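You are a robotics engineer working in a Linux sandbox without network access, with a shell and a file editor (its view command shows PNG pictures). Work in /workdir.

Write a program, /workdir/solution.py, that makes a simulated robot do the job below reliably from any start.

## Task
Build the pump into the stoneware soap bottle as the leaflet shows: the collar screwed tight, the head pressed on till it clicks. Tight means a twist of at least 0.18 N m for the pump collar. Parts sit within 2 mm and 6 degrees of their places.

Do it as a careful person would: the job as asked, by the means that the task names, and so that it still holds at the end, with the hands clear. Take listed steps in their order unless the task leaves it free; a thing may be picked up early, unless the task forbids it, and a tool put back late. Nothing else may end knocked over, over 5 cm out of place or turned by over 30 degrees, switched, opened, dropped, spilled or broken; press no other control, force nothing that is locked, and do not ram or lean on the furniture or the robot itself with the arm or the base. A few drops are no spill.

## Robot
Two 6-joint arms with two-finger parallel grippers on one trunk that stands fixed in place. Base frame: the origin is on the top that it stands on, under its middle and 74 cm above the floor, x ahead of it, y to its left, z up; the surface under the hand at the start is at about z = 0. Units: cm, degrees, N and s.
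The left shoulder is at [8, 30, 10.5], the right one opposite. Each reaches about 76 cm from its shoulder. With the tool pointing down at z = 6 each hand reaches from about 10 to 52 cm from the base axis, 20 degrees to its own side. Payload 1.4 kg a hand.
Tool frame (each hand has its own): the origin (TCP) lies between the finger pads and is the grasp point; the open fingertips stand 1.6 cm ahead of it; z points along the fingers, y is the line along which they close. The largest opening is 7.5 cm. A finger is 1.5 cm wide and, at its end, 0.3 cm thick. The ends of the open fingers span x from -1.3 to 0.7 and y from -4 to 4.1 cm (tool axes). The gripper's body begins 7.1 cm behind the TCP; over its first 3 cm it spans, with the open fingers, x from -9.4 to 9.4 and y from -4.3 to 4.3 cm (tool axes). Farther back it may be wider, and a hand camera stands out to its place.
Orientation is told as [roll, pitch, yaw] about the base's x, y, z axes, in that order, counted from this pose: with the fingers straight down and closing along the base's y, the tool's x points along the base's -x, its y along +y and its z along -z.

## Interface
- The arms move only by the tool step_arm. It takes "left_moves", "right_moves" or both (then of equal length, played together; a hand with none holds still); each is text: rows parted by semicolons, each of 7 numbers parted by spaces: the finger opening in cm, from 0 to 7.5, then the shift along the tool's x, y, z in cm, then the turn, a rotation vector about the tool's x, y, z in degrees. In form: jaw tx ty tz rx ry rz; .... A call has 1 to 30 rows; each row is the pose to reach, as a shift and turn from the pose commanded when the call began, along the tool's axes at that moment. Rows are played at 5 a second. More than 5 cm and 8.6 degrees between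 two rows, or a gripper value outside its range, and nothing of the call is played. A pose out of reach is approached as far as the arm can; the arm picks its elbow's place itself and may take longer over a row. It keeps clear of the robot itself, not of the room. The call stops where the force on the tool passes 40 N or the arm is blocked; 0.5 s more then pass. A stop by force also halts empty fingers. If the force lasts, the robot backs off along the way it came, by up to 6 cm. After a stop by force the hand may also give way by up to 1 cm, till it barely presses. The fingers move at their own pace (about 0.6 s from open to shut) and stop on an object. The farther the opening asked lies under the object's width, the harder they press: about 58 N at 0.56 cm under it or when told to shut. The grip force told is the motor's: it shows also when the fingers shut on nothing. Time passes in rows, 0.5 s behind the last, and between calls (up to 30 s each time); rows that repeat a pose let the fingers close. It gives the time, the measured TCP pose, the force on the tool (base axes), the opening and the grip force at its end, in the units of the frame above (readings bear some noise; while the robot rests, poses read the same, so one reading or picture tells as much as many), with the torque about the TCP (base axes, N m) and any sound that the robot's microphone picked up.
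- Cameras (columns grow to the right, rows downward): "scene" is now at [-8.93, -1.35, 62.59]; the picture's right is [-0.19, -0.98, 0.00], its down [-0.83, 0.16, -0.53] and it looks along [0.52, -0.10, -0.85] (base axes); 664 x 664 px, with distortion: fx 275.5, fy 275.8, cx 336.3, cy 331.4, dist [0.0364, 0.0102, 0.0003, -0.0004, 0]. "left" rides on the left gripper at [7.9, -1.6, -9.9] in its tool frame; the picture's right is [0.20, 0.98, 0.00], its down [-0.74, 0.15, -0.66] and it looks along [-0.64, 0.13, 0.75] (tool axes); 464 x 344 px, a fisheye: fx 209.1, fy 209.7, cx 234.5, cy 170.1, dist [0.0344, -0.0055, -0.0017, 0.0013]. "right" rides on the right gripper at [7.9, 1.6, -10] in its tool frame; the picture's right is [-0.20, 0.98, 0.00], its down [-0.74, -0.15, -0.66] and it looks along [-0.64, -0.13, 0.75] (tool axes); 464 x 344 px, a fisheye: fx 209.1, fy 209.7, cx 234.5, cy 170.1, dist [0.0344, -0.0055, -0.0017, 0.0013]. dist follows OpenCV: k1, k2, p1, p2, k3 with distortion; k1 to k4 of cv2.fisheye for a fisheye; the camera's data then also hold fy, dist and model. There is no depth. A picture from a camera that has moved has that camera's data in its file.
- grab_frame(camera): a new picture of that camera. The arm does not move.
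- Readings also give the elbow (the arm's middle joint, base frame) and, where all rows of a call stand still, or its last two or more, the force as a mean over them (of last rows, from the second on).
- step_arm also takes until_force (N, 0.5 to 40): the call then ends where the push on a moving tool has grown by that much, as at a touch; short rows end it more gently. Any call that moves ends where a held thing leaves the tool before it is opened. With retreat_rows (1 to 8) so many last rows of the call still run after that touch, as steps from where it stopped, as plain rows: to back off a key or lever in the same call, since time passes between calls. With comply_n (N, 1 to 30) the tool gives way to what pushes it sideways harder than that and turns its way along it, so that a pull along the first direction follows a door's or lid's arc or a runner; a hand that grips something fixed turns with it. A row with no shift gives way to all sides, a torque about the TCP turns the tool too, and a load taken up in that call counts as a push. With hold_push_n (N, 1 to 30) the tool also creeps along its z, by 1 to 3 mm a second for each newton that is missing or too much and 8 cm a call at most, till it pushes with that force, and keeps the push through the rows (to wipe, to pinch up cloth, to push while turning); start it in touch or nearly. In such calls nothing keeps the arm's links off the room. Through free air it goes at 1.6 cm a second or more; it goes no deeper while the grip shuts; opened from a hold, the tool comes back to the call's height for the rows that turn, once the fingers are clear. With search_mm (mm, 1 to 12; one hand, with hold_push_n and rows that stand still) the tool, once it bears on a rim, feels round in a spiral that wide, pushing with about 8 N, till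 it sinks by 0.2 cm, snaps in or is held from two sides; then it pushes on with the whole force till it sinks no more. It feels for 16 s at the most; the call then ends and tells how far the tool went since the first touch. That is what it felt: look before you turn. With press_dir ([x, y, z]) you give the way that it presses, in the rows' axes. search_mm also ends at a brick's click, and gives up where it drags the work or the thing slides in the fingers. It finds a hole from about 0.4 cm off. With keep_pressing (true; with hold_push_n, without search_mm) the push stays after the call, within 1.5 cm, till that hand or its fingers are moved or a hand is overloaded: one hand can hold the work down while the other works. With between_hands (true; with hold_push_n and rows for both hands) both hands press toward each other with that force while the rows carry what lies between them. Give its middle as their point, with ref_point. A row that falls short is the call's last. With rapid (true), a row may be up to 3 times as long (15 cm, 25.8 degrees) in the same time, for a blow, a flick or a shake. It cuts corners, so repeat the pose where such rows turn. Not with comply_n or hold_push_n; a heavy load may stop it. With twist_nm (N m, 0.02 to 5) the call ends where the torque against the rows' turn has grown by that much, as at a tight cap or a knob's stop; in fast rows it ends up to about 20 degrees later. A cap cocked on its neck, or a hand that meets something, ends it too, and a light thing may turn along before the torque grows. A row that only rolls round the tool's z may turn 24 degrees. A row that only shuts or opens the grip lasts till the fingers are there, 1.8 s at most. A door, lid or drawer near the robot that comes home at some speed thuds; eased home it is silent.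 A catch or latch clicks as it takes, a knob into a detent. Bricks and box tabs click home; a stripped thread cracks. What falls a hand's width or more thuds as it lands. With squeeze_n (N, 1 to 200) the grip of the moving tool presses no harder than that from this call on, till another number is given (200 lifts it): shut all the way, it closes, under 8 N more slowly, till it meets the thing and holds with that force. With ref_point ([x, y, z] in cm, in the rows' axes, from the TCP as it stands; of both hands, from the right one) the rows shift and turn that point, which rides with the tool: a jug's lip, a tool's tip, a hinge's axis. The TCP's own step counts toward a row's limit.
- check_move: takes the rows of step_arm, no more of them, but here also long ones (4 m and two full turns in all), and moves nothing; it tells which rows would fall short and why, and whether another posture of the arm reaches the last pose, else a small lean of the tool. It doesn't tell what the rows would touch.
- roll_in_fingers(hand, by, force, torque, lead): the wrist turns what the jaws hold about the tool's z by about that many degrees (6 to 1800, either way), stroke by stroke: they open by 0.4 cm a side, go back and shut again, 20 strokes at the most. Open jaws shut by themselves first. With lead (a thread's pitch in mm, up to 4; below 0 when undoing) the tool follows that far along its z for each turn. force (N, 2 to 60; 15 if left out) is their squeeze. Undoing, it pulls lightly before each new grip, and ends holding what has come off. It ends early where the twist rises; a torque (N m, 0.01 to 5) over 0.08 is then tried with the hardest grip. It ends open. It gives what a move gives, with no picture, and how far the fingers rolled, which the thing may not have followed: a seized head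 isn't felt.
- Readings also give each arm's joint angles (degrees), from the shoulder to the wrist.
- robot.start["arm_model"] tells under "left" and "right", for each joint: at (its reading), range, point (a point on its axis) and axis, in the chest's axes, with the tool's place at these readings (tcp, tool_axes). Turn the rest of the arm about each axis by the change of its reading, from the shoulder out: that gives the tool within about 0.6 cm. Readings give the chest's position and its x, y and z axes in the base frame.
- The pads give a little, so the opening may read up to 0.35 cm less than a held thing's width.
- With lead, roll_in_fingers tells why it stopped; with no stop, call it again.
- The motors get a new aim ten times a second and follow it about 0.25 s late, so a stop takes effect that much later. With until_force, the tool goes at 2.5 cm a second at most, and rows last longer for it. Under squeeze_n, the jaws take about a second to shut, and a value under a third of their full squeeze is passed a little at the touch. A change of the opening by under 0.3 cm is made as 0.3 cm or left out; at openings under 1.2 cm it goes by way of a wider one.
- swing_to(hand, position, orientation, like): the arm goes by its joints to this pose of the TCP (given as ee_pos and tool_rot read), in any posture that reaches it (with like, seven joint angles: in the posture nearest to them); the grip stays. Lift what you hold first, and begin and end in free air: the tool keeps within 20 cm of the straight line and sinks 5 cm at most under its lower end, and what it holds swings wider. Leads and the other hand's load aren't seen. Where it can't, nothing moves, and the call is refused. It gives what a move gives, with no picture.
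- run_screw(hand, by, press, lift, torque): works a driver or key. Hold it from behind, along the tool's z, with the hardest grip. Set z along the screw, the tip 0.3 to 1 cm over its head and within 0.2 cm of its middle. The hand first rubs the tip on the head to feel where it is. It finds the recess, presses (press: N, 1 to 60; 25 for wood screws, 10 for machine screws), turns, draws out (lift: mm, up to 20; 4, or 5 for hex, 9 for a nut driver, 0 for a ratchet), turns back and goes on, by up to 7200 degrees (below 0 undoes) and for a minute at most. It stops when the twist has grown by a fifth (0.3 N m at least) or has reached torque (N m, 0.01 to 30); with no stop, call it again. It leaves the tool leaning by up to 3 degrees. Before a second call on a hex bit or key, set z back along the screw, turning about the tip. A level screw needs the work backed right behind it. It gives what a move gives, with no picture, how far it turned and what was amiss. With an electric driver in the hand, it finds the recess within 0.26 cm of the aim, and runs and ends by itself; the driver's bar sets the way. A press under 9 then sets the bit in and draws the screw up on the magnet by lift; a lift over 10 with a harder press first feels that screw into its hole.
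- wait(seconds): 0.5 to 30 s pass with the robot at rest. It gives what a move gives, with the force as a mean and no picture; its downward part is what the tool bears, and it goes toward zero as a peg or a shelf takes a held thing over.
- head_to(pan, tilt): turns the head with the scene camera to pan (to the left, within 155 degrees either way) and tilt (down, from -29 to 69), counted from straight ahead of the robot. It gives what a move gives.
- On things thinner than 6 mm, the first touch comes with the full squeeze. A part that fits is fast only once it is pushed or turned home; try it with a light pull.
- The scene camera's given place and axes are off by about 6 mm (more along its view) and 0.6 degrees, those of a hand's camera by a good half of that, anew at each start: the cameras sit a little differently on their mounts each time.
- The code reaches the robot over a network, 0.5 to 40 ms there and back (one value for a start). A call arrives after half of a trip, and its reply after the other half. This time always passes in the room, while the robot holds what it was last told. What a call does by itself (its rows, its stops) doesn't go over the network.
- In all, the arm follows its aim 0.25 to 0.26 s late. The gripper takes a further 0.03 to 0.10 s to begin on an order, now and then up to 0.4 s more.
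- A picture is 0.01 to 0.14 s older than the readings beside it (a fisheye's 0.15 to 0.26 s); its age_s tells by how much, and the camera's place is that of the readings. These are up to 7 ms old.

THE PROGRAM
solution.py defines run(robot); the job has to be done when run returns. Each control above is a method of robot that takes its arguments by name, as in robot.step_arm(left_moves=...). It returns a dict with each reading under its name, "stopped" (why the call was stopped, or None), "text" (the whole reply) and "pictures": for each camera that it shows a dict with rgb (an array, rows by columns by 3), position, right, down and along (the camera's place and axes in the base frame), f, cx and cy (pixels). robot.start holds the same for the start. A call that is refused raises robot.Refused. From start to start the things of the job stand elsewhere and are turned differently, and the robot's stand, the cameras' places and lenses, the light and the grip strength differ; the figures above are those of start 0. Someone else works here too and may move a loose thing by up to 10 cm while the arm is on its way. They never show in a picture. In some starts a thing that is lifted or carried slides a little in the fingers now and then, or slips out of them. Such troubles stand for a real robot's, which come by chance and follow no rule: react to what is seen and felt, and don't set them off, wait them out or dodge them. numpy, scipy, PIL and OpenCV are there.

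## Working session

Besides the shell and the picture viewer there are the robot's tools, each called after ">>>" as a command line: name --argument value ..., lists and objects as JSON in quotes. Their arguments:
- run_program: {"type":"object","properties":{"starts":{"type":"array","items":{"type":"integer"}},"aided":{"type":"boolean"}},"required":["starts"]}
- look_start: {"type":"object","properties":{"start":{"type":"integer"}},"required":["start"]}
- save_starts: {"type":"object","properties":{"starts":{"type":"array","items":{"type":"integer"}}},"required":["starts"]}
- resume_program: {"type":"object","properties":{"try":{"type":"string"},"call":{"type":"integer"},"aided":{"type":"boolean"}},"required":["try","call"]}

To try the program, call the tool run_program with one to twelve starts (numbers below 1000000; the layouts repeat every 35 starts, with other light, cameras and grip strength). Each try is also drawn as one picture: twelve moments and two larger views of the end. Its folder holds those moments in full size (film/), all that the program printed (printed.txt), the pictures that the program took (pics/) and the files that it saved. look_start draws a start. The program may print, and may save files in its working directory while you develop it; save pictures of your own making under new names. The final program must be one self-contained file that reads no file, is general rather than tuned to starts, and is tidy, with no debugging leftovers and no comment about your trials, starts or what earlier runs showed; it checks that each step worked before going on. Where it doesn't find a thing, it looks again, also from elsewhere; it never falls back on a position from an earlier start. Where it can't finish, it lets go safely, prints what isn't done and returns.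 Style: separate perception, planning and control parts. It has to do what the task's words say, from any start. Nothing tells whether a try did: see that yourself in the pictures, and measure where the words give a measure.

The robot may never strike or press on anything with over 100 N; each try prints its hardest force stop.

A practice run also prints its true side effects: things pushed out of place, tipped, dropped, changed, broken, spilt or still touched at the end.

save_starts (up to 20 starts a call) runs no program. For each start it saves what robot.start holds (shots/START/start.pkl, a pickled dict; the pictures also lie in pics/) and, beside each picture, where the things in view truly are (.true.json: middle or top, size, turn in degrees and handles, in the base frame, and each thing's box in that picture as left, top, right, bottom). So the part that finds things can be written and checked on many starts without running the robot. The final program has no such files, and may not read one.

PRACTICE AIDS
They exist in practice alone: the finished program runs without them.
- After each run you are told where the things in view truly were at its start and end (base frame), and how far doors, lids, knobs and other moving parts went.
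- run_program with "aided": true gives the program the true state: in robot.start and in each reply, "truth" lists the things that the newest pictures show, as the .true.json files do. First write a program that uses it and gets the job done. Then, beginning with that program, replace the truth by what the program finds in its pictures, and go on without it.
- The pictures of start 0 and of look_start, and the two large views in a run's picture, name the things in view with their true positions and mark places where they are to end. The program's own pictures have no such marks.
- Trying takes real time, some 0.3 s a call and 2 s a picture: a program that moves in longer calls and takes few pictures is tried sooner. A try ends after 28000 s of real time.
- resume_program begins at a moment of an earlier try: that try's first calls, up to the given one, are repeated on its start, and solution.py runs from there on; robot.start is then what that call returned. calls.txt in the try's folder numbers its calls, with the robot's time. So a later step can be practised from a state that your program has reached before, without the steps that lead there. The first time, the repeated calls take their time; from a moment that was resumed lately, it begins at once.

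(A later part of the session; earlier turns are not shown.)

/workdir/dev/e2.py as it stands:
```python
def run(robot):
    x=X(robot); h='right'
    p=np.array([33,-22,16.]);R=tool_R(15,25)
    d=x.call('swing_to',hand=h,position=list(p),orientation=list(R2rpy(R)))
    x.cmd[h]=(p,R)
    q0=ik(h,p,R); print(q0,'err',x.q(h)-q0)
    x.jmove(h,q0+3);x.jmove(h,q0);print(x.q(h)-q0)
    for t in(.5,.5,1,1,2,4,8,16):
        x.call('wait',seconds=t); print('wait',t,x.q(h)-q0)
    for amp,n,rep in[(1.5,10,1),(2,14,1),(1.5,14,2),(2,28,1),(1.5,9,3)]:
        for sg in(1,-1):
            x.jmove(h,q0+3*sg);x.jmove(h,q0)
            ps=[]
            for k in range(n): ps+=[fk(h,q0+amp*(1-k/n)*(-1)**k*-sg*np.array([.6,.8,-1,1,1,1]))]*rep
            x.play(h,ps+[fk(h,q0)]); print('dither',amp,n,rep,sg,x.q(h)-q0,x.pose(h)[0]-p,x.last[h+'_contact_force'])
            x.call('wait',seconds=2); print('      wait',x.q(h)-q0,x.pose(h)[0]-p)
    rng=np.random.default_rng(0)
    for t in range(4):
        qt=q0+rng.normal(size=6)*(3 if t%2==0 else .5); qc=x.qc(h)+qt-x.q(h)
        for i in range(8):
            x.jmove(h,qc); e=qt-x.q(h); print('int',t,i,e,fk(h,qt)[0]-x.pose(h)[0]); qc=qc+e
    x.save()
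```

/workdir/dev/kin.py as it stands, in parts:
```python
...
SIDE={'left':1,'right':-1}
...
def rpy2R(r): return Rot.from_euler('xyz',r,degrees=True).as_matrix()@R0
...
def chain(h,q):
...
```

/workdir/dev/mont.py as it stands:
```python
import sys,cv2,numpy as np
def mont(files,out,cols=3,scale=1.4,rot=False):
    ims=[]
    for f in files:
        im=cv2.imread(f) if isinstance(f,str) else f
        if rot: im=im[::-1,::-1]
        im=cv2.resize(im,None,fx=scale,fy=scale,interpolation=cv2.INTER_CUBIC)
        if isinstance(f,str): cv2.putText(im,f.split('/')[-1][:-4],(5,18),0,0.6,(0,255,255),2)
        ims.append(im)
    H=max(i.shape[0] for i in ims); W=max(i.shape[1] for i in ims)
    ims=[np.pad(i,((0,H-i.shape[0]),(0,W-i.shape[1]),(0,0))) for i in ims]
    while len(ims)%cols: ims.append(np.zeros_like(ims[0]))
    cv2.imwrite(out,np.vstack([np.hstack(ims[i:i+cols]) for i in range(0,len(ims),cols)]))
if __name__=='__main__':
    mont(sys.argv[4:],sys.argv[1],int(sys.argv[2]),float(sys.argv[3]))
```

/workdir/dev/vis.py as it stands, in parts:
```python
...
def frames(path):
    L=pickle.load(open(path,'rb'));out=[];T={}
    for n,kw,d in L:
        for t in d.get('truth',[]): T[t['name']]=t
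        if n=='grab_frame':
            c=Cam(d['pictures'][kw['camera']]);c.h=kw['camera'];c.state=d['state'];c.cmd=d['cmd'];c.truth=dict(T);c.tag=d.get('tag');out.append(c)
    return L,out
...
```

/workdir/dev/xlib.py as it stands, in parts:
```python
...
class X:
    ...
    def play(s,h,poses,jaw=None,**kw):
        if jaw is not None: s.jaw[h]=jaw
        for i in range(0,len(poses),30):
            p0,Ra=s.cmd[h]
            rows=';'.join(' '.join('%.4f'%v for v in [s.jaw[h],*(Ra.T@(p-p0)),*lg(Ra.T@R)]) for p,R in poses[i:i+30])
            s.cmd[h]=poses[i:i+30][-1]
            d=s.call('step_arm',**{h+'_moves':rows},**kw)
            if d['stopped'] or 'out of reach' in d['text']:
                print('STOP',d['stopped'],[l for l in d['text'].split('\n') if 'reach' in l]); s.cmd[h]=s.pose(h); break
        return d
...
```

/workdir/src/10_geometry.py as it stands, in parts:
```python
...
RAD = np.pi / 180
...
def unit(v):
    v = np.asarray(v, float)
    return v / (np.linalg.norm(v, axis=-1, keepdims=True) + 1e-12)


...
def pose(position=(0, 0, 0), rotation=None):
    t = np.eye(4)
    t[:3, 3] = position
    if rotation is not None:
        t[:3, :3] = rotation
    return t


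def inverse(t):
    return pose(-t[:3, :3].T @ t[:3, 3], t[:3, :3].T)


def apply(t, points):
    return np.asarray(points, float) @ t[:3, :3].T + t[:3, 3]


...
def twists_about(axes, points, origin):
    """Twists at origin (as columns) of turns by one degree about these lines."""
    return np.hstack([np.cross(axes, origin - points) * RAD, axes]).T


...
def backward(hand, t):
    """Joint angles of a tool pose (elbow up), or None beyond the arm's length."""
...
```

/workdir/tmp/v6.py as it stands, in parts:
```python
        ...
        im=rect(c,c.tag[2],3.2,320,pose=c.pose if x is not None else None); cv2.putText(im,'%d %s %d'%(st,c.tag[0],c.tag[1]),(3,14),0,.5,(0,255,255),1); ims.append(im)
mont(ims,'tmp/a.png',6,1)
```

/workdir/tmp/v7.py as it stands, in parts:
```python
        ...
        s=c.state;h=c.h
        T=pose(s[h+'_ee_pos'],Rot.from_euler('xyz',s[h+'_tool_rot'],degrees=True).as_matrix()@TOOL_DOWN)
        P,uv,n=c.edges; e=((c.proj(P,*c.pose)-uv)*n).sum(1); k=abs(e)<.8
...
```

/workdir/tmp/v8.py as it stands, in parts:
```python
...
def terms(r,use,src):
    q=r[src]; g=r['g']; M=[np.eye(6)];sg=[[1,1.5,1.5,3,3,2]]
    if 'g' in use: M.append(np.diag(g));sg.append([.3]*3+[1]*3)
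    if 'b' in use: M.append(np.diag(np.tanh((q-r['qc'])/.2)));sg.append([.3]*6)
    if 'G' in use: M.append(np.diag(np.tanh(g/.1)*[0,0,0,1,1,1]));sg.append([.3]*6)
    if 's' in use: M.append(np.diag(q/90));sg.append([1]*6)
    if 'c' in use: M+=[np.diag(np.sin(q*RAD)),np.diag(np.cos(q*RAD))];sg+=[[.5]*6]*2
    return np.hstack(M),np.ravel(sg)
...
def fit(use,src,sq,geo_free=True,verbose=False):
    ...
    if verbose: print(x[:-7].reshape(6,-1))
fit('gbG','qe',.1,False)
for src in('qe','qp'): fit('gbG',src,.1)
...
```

View /workdir/tmp/009_start25.png

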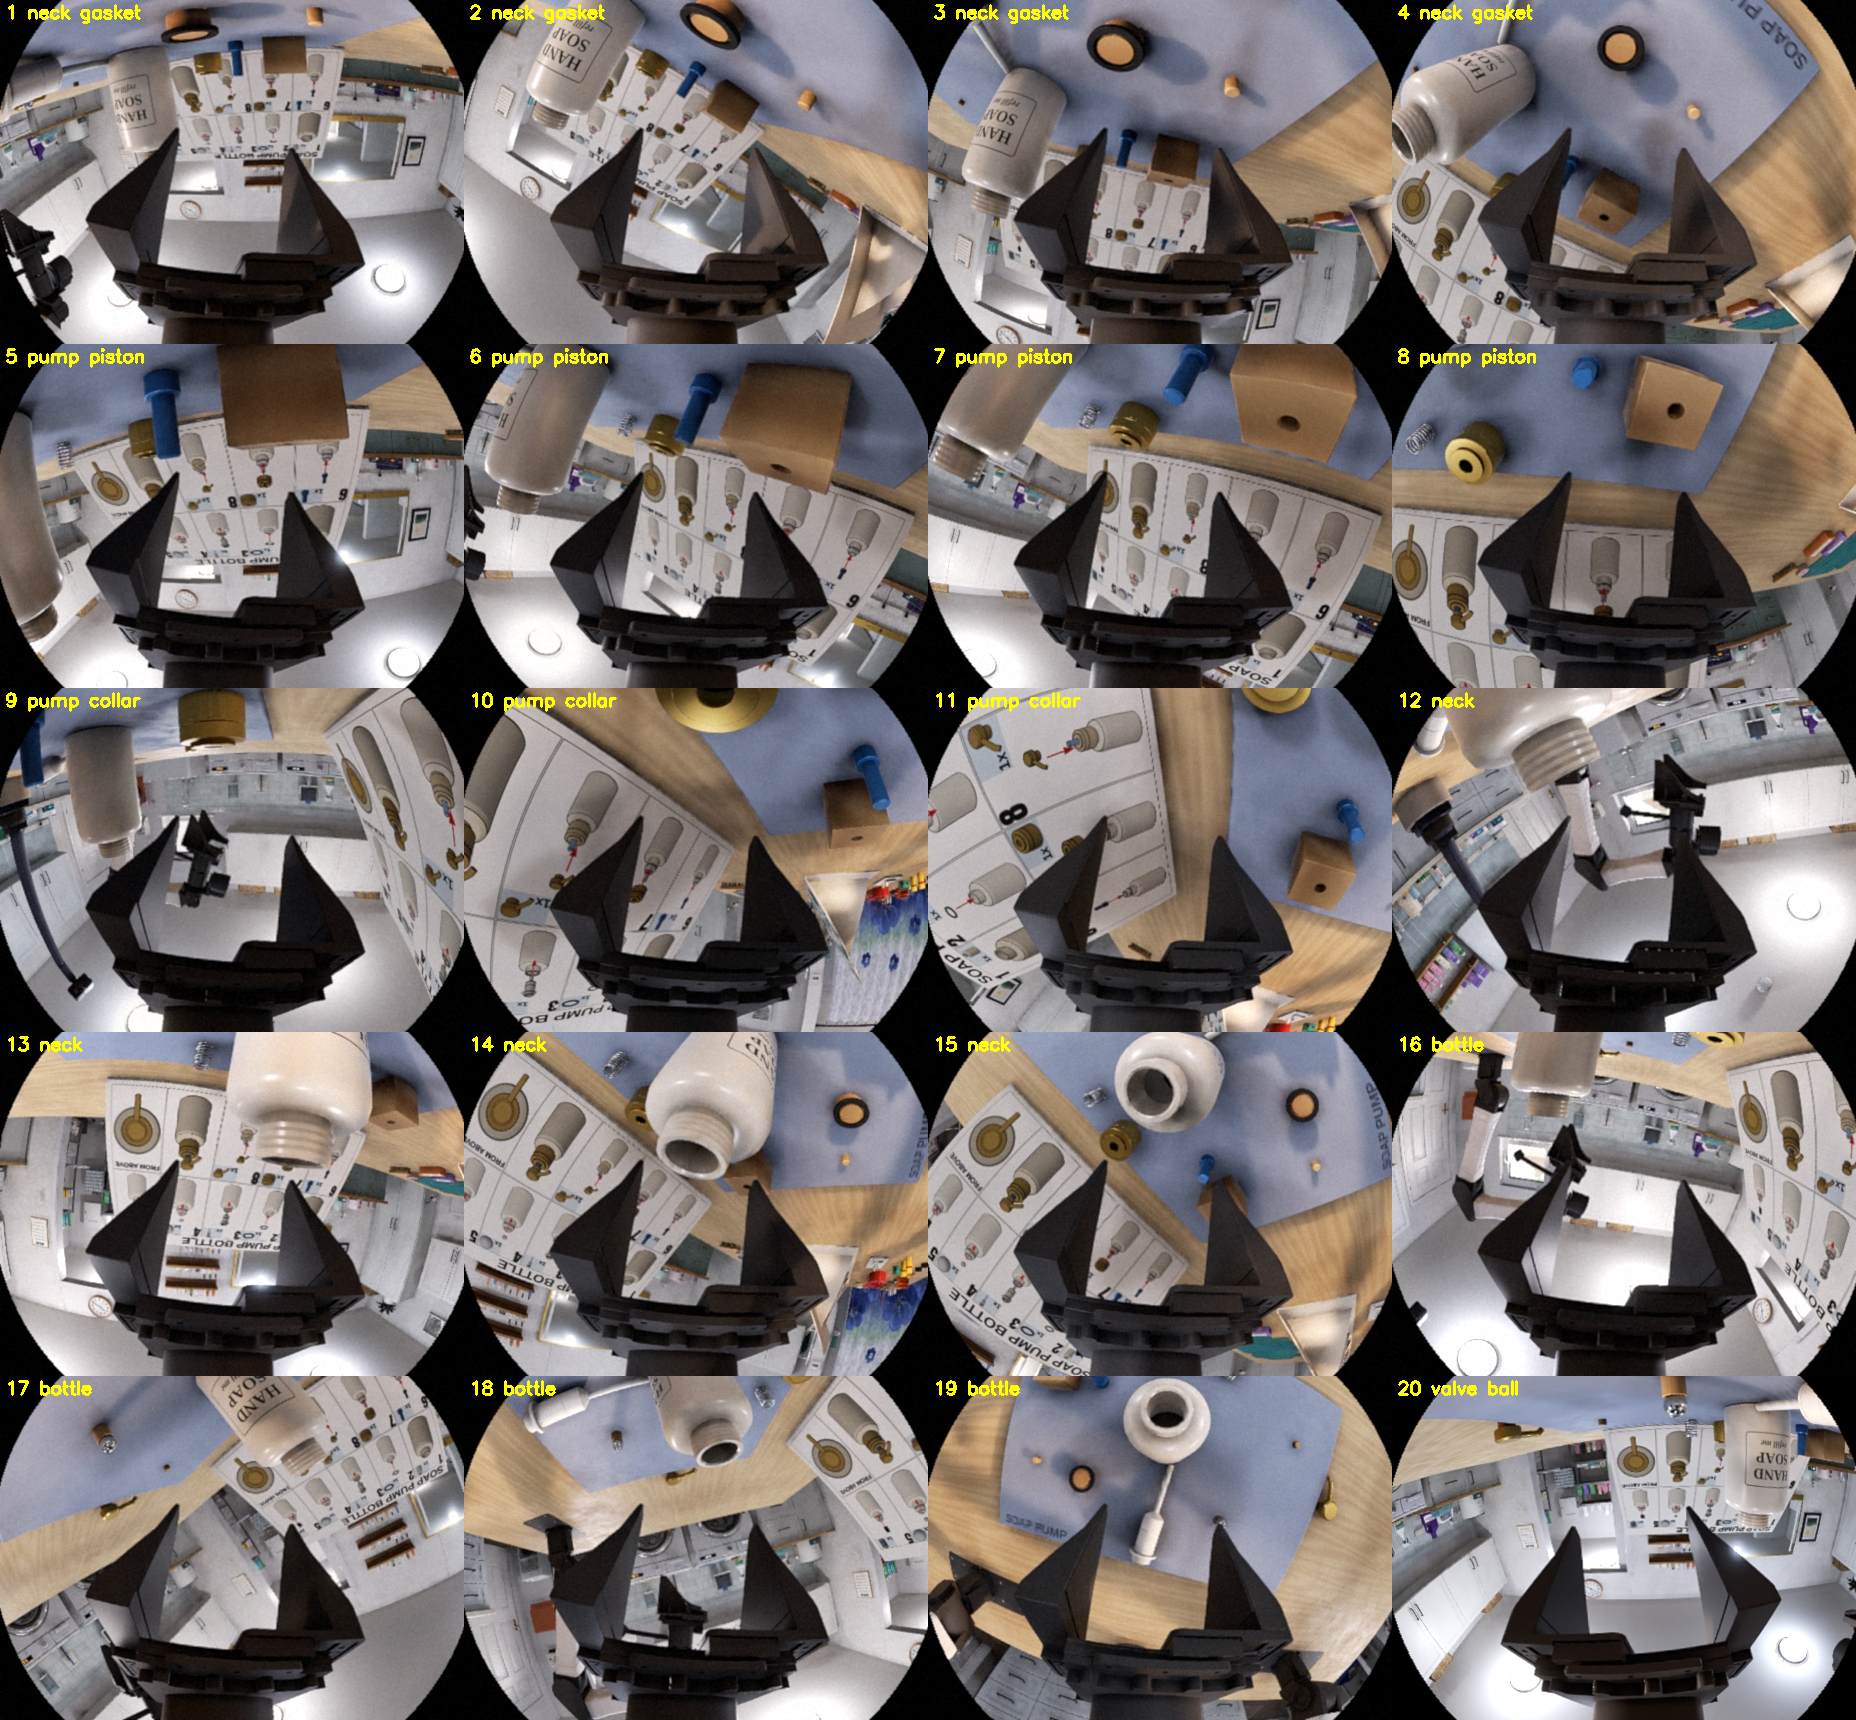

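```bash
cd /workdir && cat dev/e4.py && cat > tmp/c2.py <<'E'
import sys; sys.path.insert(0,'dev')
from vis import *
L,F=frames('runs/008_start31/log.pkl')
for i,c in enumerate(F): print(i,c.h,c.tag,c.state['left_finger_gap'],c.state['right_finger_gap'])
mont([cv2.putText(c.rgb[...,::-1].copy(),f'{i} {c.h}',(5,18),0,.6,(0,255,255),2) for i,c in enumerate(F) if c.fish][:20],f'tmp/a.png',4,1.0)
E
python3 tmp/c2.py
```

```text
def run(robot):
    x=X(robot); x.floor=4.8; rng=np.random.default_rng(1)
    for h in SIDE: x.jmove(h,home(h))
    for az,inc,fl,jaw in[(90,0,0,7.5),(0,0,0,7.5),(0,0,0,0),(0,0,0,3),(-20,0,0,3),(150,0,0,3)]:
        R=tool_R(az,inc,fl); q=None
        for z in(12,11,10,9):
            p=np.array([26,-3.,z]); q=ik('right',p,R)
            if margin(q)>3: break
        else: print('no',az);continue
        go(x,'left',home('left'),rng)
        print(go(x,'right',q,rng,1)); x.play('right',[x.cmd['right']]*4,jaw=jaw)
        x.pic('right')
        for d,dz,tz in[(15,1,2),(19,1,3),(26,8,8)]:
            cam=p+[0,d,dz]
            ql=find_view(x,'left',cam,p+[0,0,tz],rng,off=35,n=1500)
            if ql is None: print('noview',az,d);continue
            print(go(x,'left',ql,rng,1)); x.pic('left')
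    x.save()
0 right None 7.49 7.49
1 left None 7.49 7.49
2 right None 7.49 7.49
3 left None 7.49 7.49
4 left None 7.49 7.49
5 left None 7.49 7.49
6 right None 7.49 0.0
7 left None 7.49 0.0
8 left None 7.49 0.0
9 right None 7.49 3.0
10 left None 7.49 3.0
11 left None 7.49 3.0
12 left None 7.49 3.0
13 right None 7.49 3.0
14 left None 7.49 3.0
15 left None 7.49 3.0
16 right None 7.49 3.0
17 left None 7.49 3.0
18 left None 7.49 3.0
19 left None 7.49 3.0
```

View /workdir/tmp/a.png

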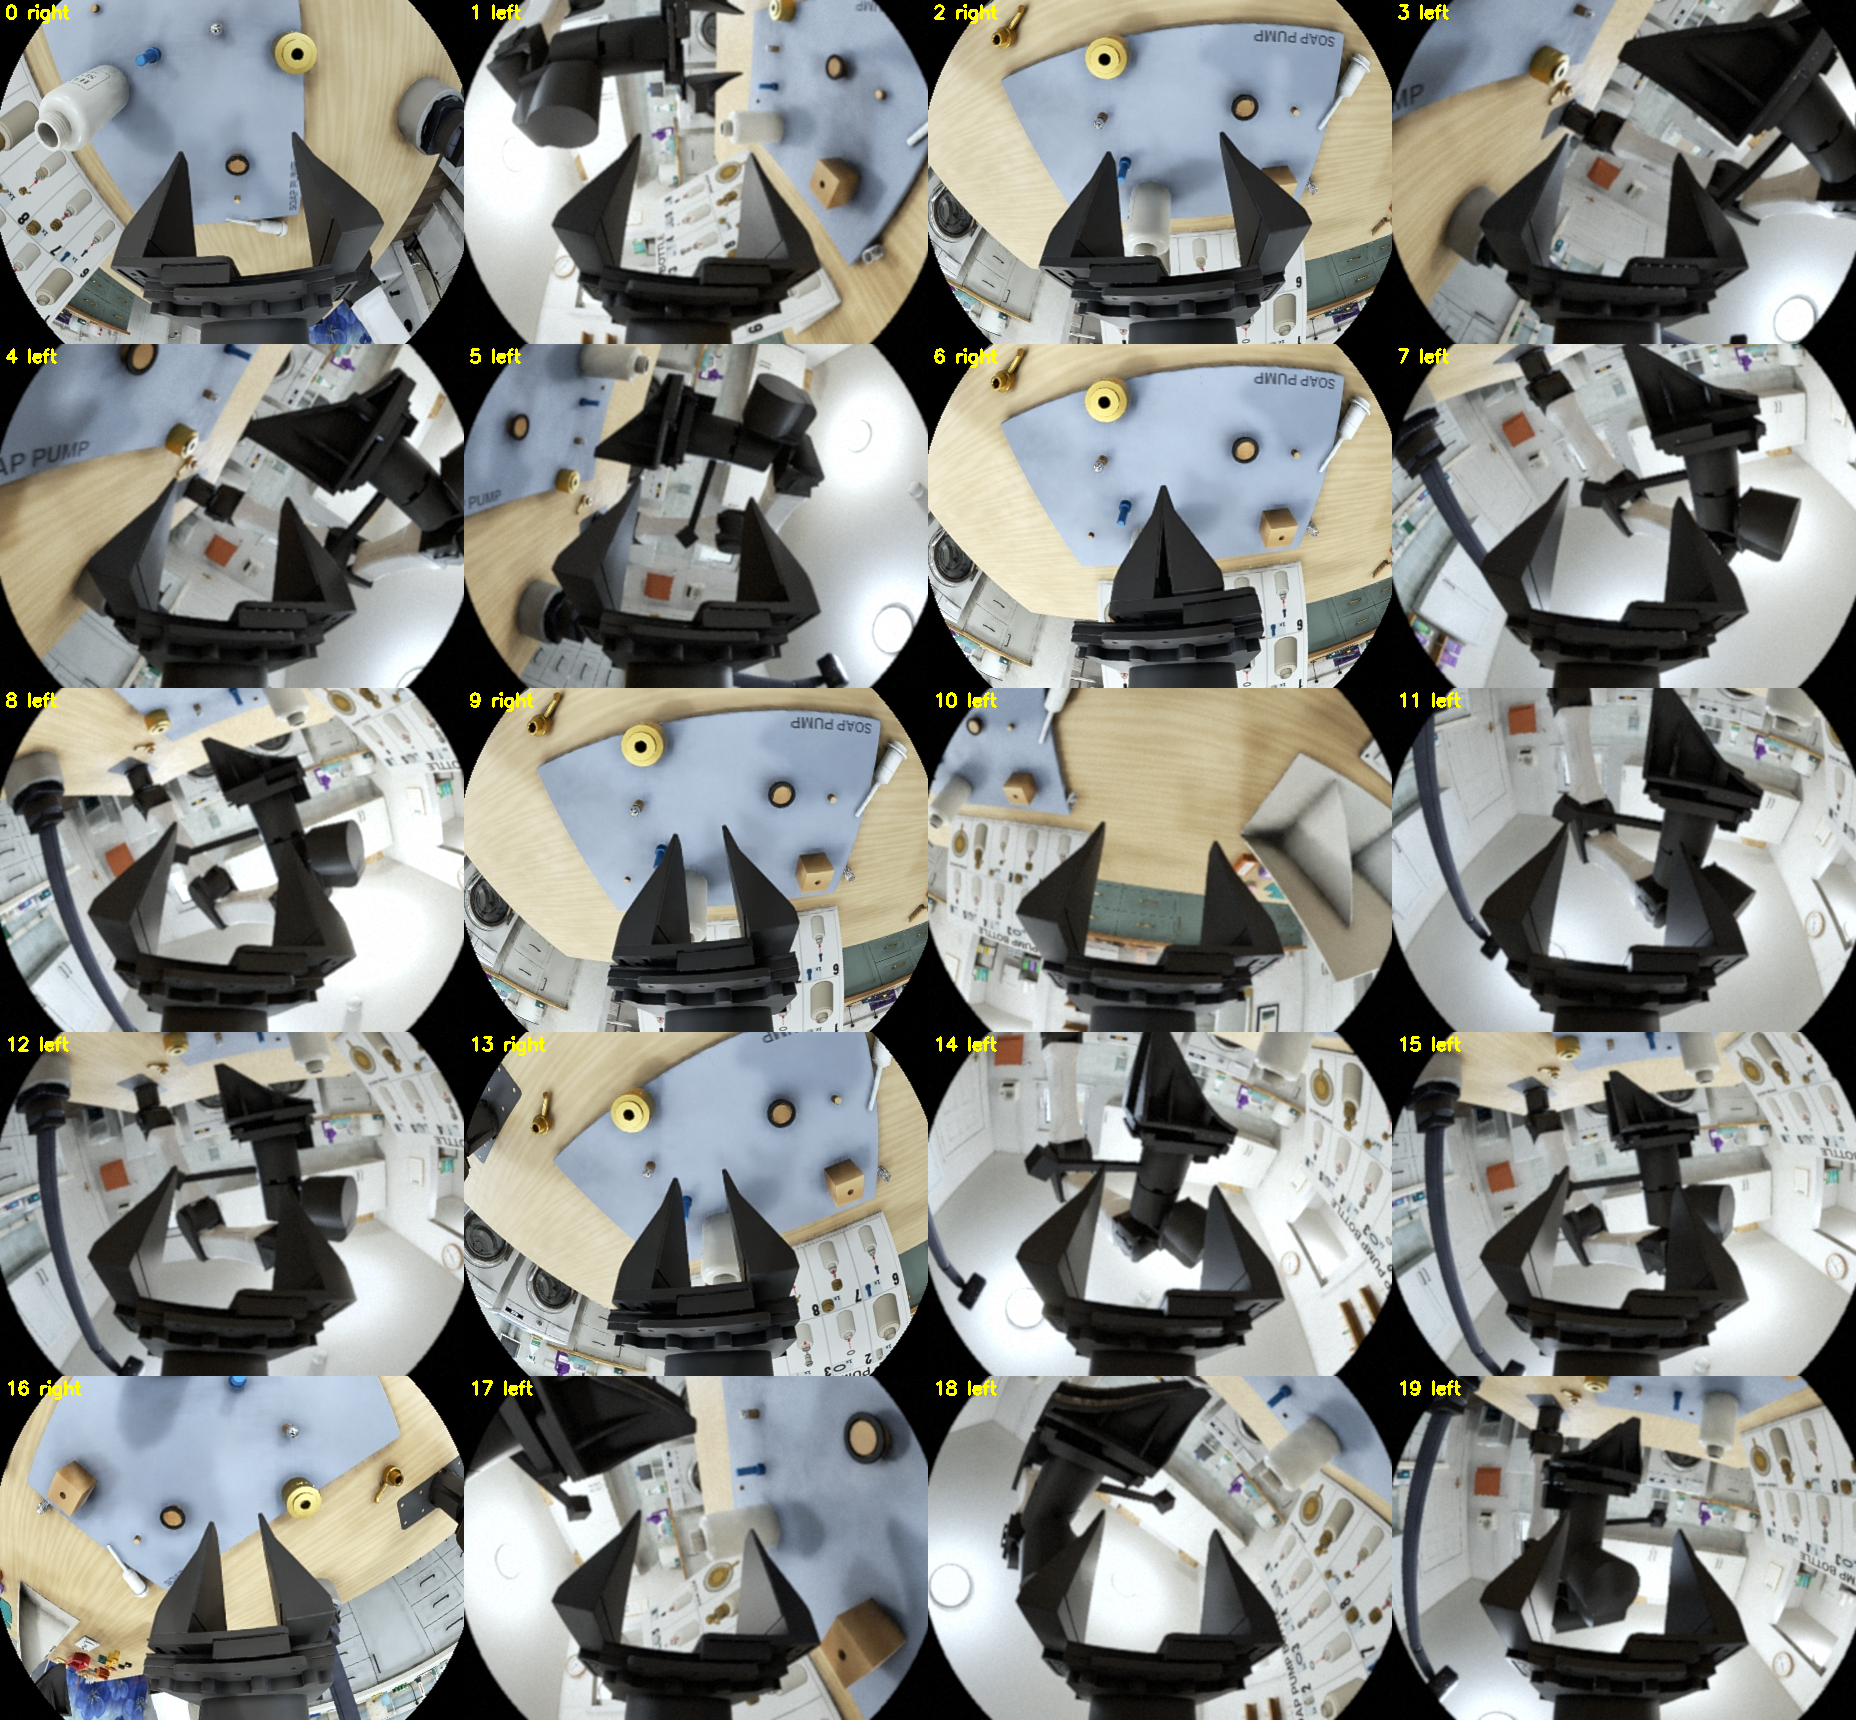

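```bash
cd /workdir && python3 - <<'E'
src=open('tmp/v8.py').read()
src=src[:src.index("fit('gbG','qe',.1,False)")]
src=src.replace("    if 's' in use:","    if 'T' in use: M.append(np.diag(np.tanh((g*GS+KP*(q-r['qc']))/T0)));sg.append([.3]*6)\n    if 's' in use:")
exec(src)
import time
fit('gbG','qe',.07,verbose=True)
for kp,t0 in [([1.4,1.4,1.4,.17,.17,.17],[.3,.3,.3,.1,.1,.1]),([1.4,1.4,1.4,.17,.17,.17],[.3,.3,.3,.03,.03,.03]),([1.4,1.4,1.4,.09,.09,.09],[.3,.3,.3,.05,.05,.05]),([1.4,1.4,1.4,.3,.3,.3],[.3,.3,.3,.1,.1,.1])]:
    KP=np.array(kp);T0=np.array(t0);GS=1
    print(kp,t0);fit('gT','qe',.07,verbose=False)
KP=np.array([1.4,1.4,1.4,.17,.17,.17]);T0=np.array([.3,.3,.3,.1,.1,.1])
fit('gbGT','qe',.07,verbose=True)
# stiffness from force readings
L=pickle.load(open('runs/006_start31/log.pkl','rb'))
import sys; sys.path.insert(0,'dev')
from kin import rpy2R
for h in SIDE:
    A=[];B=[]
    for n,kw,d in L:
        if n=='step_arm':
            T=pose(d[h+'_ee_pos'],rpy2R(d[h+'_tool_rot']));q=backward(h,T);qc=backward(h,pose(*d['cmd'][h]));P,Ax,T=chain(h,q)
            J=twists_about(Ax,P,T[:3,3]);tau=(J[:3]/RAD/100).T@d[h+'_contact_force']+J[3:].T@d[h+'_moment'];A.append(q-qc);B.append(tau)
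    A=np.array(A);B=np.array(B)
    for j in range(6):
        p=np.polyfit(A[:,j],B[:,j],1);print(h,j,p,np.std(B[:,j]-np.polyval(p,A[:,j])).round(3),np.percentile(A[:,j],[2,20,80,98]))
E
```

```text
gbG qe 0.07 nll -37585 chi 2.2 [0.02 0.03 0.03 0.05 0.05 0.08] geo [ 0.29  0.55  0.02  0.02 -0.22 -0.03 -0.  ]
[[ 1.05 -0.39 -0.26 -0.45 -1.1  -0.19  0.31 -0.31  0.08 -0.26  0.15  0.03 -0.19  0.89  0.05  2.71  3.07 -1.14  0.    0.02 -0.02  0.53  0.58  0.48  0.17  0.04 -0.03 -0.03  0.15  0.14  0.    0.
   0.    0.1   0.04  0.44]
 [-0.3   0.38 -0.19  0.16 -0.76  0.35  0.02  0.1   0.07 -0.15 -0.22 -0.09  0.35 -0.33  0.07 -0.91 -2.23 -2.9   0.    0.07  0.05  0.19  0.41  0.32  0.12  0.08  0.04  0.05  0.06  0.09  0.    0.
   0.    0.09  0.12  0.29]
 [-0.76  0.06 -0.1   0.18 -0.84  0.57 -0.21  0.03 -0.3  -0.12 -0.11 -0.01  0.57  0.15  1.32 -2.11 -2.67 -0.46  0.    0.03 -0.15  0.16  0.22  0.09  0.2   0.04  0.04  0.06  0.08  0.13  0.    0.
   0.    0.1   0.07  0.09]
 [ 0.46 -0.01 -0.28 -0.09 -1.1   0.43 -0.02 -0.18 -0.18  0.33 -0.03  0.05  0.43  0.25  0.3   0.24 -1.62  0.32  0.    0.04 -0.01  0.23  0.19  0.19  0.2   0.05  0.02  0.03  0.1   0.11  0.    0.
   0.    0.11  0.11  0.16]
 [ 0.4   0.02 -0.36  0.04 -0.82  0.12  0.25  0.15 -0.19 -0.15 -0.14 -0.04  0.12  0.09 -0.41  1.17 -0.64 -0.18  0.    0.04  0.08  0.1   0.16 -0.06  0.18  0.05  0.02  0.04  0.09  0.11  0.    0.
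   0.    0.12  0.13 -0.06]
 [ 0.63  0.15 -0.28 -0.14 -0.72  0.2   0.14 -0.12 -0.23 -0.03 -0.06 -0.02  0.2   0.02  0.53  1.51 -0.77 -2.08  0.    0.03 -0.08  0.23 -0.12  0.05  0.19  0.05  0.02  0.03  0.11  0.11  0.    0.
   0.    0.17  0.16  0.05]]
[1.4, 1.4, 1.4, 0.17, 0.17, 0.17] [0.3, 0.3, 0.3, 0.1, 0.1, 0.1]
gT qe 0.07 nll -37819 chi 2.3 [0.02 0.03 0.03 0.06 0.06 0.09] geo [ 0.29  0.53  0.03  0.02 -0.24 -0.03 -0.01]
[1.4, 1.4, 1.4, 0.17, 0.17, 0.17] [0.3, 0.3, 0.3, 0.03, 0.03, 0.03]
gT qe 0.07 nll -37778 chi 2.4 [0.03 0.03 0.03 0.06 0.06 0.08] geo [ 0.29  0.52  0.03  0.02 -0.24 -0.03 -0.02]
[1.4, 1.4, 1.4, 0.09, 0.09, 0.09] [0.3, 0.3, 0.3, 0.05, 0.05, 0.05]
gT qe 0.07 nll -37799 chi 2.5 [0.03 0.03 0.03 0.07 0.07 0.09] geo [ 0.29  0.53  0.02  0.02 -0.24 -0.02 -0.01]
[1.4, 1.4, 1.4, 0.3, 0.3, 0.3] [0.3, 0.3, 0.3, 0.1, 0.1, 0.1]
gT qe 0.07 nll -37750 chi 2.4 [0.02 0.03 0.03 0.07 0.06 0.09] geo [ 0.29  0.53  0.03  0.03 -0.24 -0.03 -0.02]
gbGT qe 0.07 nll -37727 chi 2.0 [0.02 0.02 0.02 0.05 0.05 0.08] geo [ 0.29  0.52  0.02  0.02 -0.24 -0.02  0.  ]
[[ 1.04 -0.4  -0.27 -0.41 -1.07 -0.17  0.32 -0.32  0.06 -0.25  0.16  0.03 -0.17  0.84  0.01  2.59  3.07 -1.12  0.    0.01  0.02  0.53  0.6   0.36 -0.05  0.03 -0.03 -0.09  0.13 -0.17  0.    0.
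   0.    0.07  0.01  0.32  0.24  0.03 -0.11  0.15  0.04  0.39]
 [-0.29  0.37 -0.15  0.18 -0.77  0.35  0.03  0.1   0.06 -0.15 -0.22 -0.09  0.35 -0.53  0.17 -1.01 -2.24 -2.88  0.    0.07  0.05  0.2   0.4   0.3   0.12  0.08  0.04  0.04 -0.   -0.06  0.    0.
   0.    0.08  0.04  0.27  0.01  0.25  0.01  0.02  0.13  0.2 ]
 [-0.76  0.06 -0.11  0.18 -0.84  0.57 -0.21  0.03 -0.31 -0.12 -0.11 -0.01  0.57  0.2   1.28 -2.12 -2.67 -0.46  0.    0.03 -0.14  0.13  0.17  0.09  0.13  0.05  0.04  0.05  0.07  0.14  0.    0.
   0.    0.08  0.05  0.09  0.07 -0.06  0.05  0.03  0.04 -0.02]
 [ 0.46 -0.01 -0.27 -0.08 -1.12  0.44 -0.02 -0.18 -0.18  0.32 -0.03  0.05  0.44  0.18  0.48  0.2  -1.61  0.33  0.    0.03 -0.04  0.24  0.23  0.26  0.15  0.04  0.02  0.03  0.05  0.22  0.    0.
   0.    0.11  0.03  0.22  0.06  0.11  0.02  0.01  0.11 -0.16]
 [ 0.4   0.01 -0.37  0.03 -0.84  0.12  0.26  0.15 -0.2  -0.15 -0.14 -0.04  0.12  0.01 -0.34  1.17 -0.64 -0.18  0.    0.04  0.07  0.11  0.13 -0.12  0.16  0.05  0.02  0.04  0.07  0.    0.    0.
   0.    0.13  0.08 -0.12  0.03  0.08 -0.01 -0.    0.07  0.14]
 [ 0.64  0.16 -0.3  -0.12 -0.76  0.19  0.14 -0.12 -0.23 -0.03 -0.07 -0.02  0.19  0.03  0.56  1.53 -0.76 -2.09  0.    0.03 -0.09  0.22 -0.1   0.05  0.12  0.05  0.02  0.02  0.04  0.08  0.    0.
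   0.    0.07  0.07  0.05  0.07 -0.    0.02  0.12  0.15  0.04]]
left 0 [0.36 0.02] 0.215 [-0.69 -0.37  0.16  0.56]
left 1 [-0.17  0.03] 0.197 [-1.07 -0.63  0.61  1.28]
left 2 [ 0.55 -0.03] 0.257 [-1.49 -0.56  0.41  1.52]
left 3 [-0.23  0.02] 0.237 [-1.08 -0.35  0.49  1.66]
left 4 [ 0.06 -0.01] 0.11 [-1.1  -0.58  0.74  1.33]
left 5 [0.03 0.  ] 0.056 [-1.11 -0.55  0.53  1.38]
right 0 [ 0.19 -0.02] 0.167 [-0.76 -0.23  0.3   0.57]
right 1 [-0.14  0.06] 0.186 [-1.19 -0.49  1.07  1.37]
right 2 [0.52 0.09] 0.234 [-1.43 -0.84  0.5   1.48]
right 3 [-0.31  0.05] 0.227 [-0.83 -0.05  0.61  1.33]
right 4 [ 0.02 -0.  ] 0.092 [-1.18 -0.65  0.75  1.19]
right 5 [0.01 0.01] 0.049 [-1.1  -0.4   0.31  0.96]
```

```bash
cd /workdir && cat > src/20_shapes.py <<'E'


# ======================================================================================
# MODELS: the shapes of the things and of the gripper
# ======================================================================================


class Lathe:
    """A solid of revolution about the z axis of `frame`. The profile lists (radius, height)
    corners, going out along the bottom, up the outside and back in along the top."""

    CELL, BORDER = 0.02, 0.6

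    def __init__(self, profile, frame=None):
        self.frame = np.eye(4) if frame is None else frame
        self.corners = np.array(profile, float)
        along = unit(np.roll(self.corners, -1, 0) - self.corners)
        self.faces = np.stack([along[:, 1], -along[:, 0]], 1)
        self.low = np.array([0, self.corners[:, 1].min() - self.BORDER])
        self.high = self.corners.max(0) + self.BORDER
        width, height = ((self.high - self.low) / self.CELL).astype(int) + 2
        inside = np.zeros((height, width), np.uint8)
        cv2.fillPoly(inside, [np.round((self.corners - self.low) / self.CELL).astype(np.int32)], 1)
        self.table = self.CELL * (cv2.distanceTransform(1 - inside, cv2.DIST_L2, 5)
                                  - cv2.distanceTransform(inside, cv2.DIST_L2, 5) + inside)

    def distance(self, points):
        p = apply(inverse(self.frame), points)
        flat = np.stack([np.hypot(p[..., 0], p[..., 1]), p[..., 2]], -1)
        near = np.clip(flat, self.low, self.high)
        cell = np.round((near - self.low) / self.CELL).astype(int)
        return self.table[cell[..., 1], cell[..., 0]] + np.linalg.norm(flat - near, axis=-1)

    def outline(self, eye, step):
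        """Points where the solid ends as seen from eye, and the outward normals there."""
        eye = apply(inverse(self.frame), eye)
        reach, towards = np.hypot(eye[0], eye[1]) + 1e-9, np.arctan2(eye[1], eye[0])
        rows = [np.zeros((0, 5))]
        for i, (r, z) in enumerate(self.corners):
            before, after = self.faces[i - 1], self.faces[i]
            if r > 0 and before[0] * after[1] > before[1] * after[0]:
                turn = np.linspace(-np.pi, np.pi, max(8, int(2 * np.pi * r / step)), endpoint=False)
                view = np.stack([reach * np.cos(turn) - r, np.full_like(turn, eye[2] - z)], 1)
                a, b = view @ before, view @ after
                normal = unit(np.abs(b)[:, None] * before + np.abs(a)[:, None] * after)
                rows.append(np.column_stack([np.tile([r, z], (len(turn), 1)), normal, turn])[a * b < 0])
            end = self.corners[(i + 1) % len(self.corners)]
            if after[0] > 0.05:
                cosine = (after[0] * r + after[1] * (z - eye[2])) / (after[0] * reach)
                count = int(np.linalg.norm(end - [r, z]) / step + 0.5)
                if abs(cosine) < 1 and count:
                    line = [r, z] + (np.arange(count)[:, None] + 0.5) / count * (end - [r, z])
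                    rows += [np.column_stack([line, np.tile([*after, side * np.arccos(cosine)], (count, 1))])
                             for side in (-1, 1)]
        r, z, out, up, turn = np.vstack(rows).T
        c, s = np.cos(turn + towards), np.sin(turn + towards)
        return (apply(self.frame, np.stack([r * c, r * s, z], 1)),
                np.stack([out * c, out * s, up], 1) @ self.frame[:3, :3].T)


BOARD_HALF, BOARD_TOP, BOARD_BEVEL = np.array([14.0, 20.0]), 1.2, 0.3


class Slab:
    """The work board: x across its depth, y along its width, with rounded edges."""

    def distance(self, points):
        d = np.abs(points - UP * BOARD_TOP / 2) - [*BOARD_HALF, BOARD_TOP / 2]
        return np.linalg.norm(np.maximum(d, 0), axis=-1) + np.minimum(d.max(-1), 0)

    def outline(self, eye, step):
        points, normals = [], []
        for axis, sign in ((0, 1), (0, -1), (1, 1), (1, -1)):
            out, along = np.eye(3)[axis] * sign, np.eye(3)[1 - axis]
            spine = out * (BOARD_HALF[axis] - BOARD_BEVEL) + UP * (BOARD_TOP - BOARD_BEVEL)
            if eye @ out > BOARD_HALF[axis]:
                spine[2] = BOARD_BEVEL - 0.08
            normal = unit(np.cross(along, eye - spine))
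            normal *= np.sign(normal @ out)
            run = np.arange(1 - BOARD_HALF[1 - axis], BOARD_HALF[1 - axis] - 0.9, max(step, 0.6))
            points.append(spine + BOARD_BEVEL * normal + run[:, None] * along)
            normals.append(np.tile(normal, (len(run), 1)))
        return np.vstack(points), np.vstack(normals)
E
cat > dev/core.py <<'E'
import glob,pickle,sys,time,os
for f in sorted(glob.glob('/workdir/src/*.py')): exec(compile(open(f).read(),f,'exec'))
np.set_printoptions(precision=2,suppress=True,linewidth=200)
sys.path.insert(0,'/workdir/dev')
from mont import mont
E
cat > tmp/f1.py <<'E'
import sys; sys.path.insert(0,'dev')
from vis import *
L,F=frames('runs/008_start31/log.pkl')
ims=[]
for i in (2,6,13):
    im=(255*(F[i].rgb[100:300,100:400,::-1]/255.)**.55).astype(np.uint8); ims.append(im)
L,F=frames('runs/009_start25/log.pkl')
ims.append((255*(F[5].rgb[100:300,70:370,::-1]/255.)**.55).astype(np.uint8))
mont(ims,'tmp/a.png',2,3)
E
python3 tmp/f1.py
```

```text
(no output)
```

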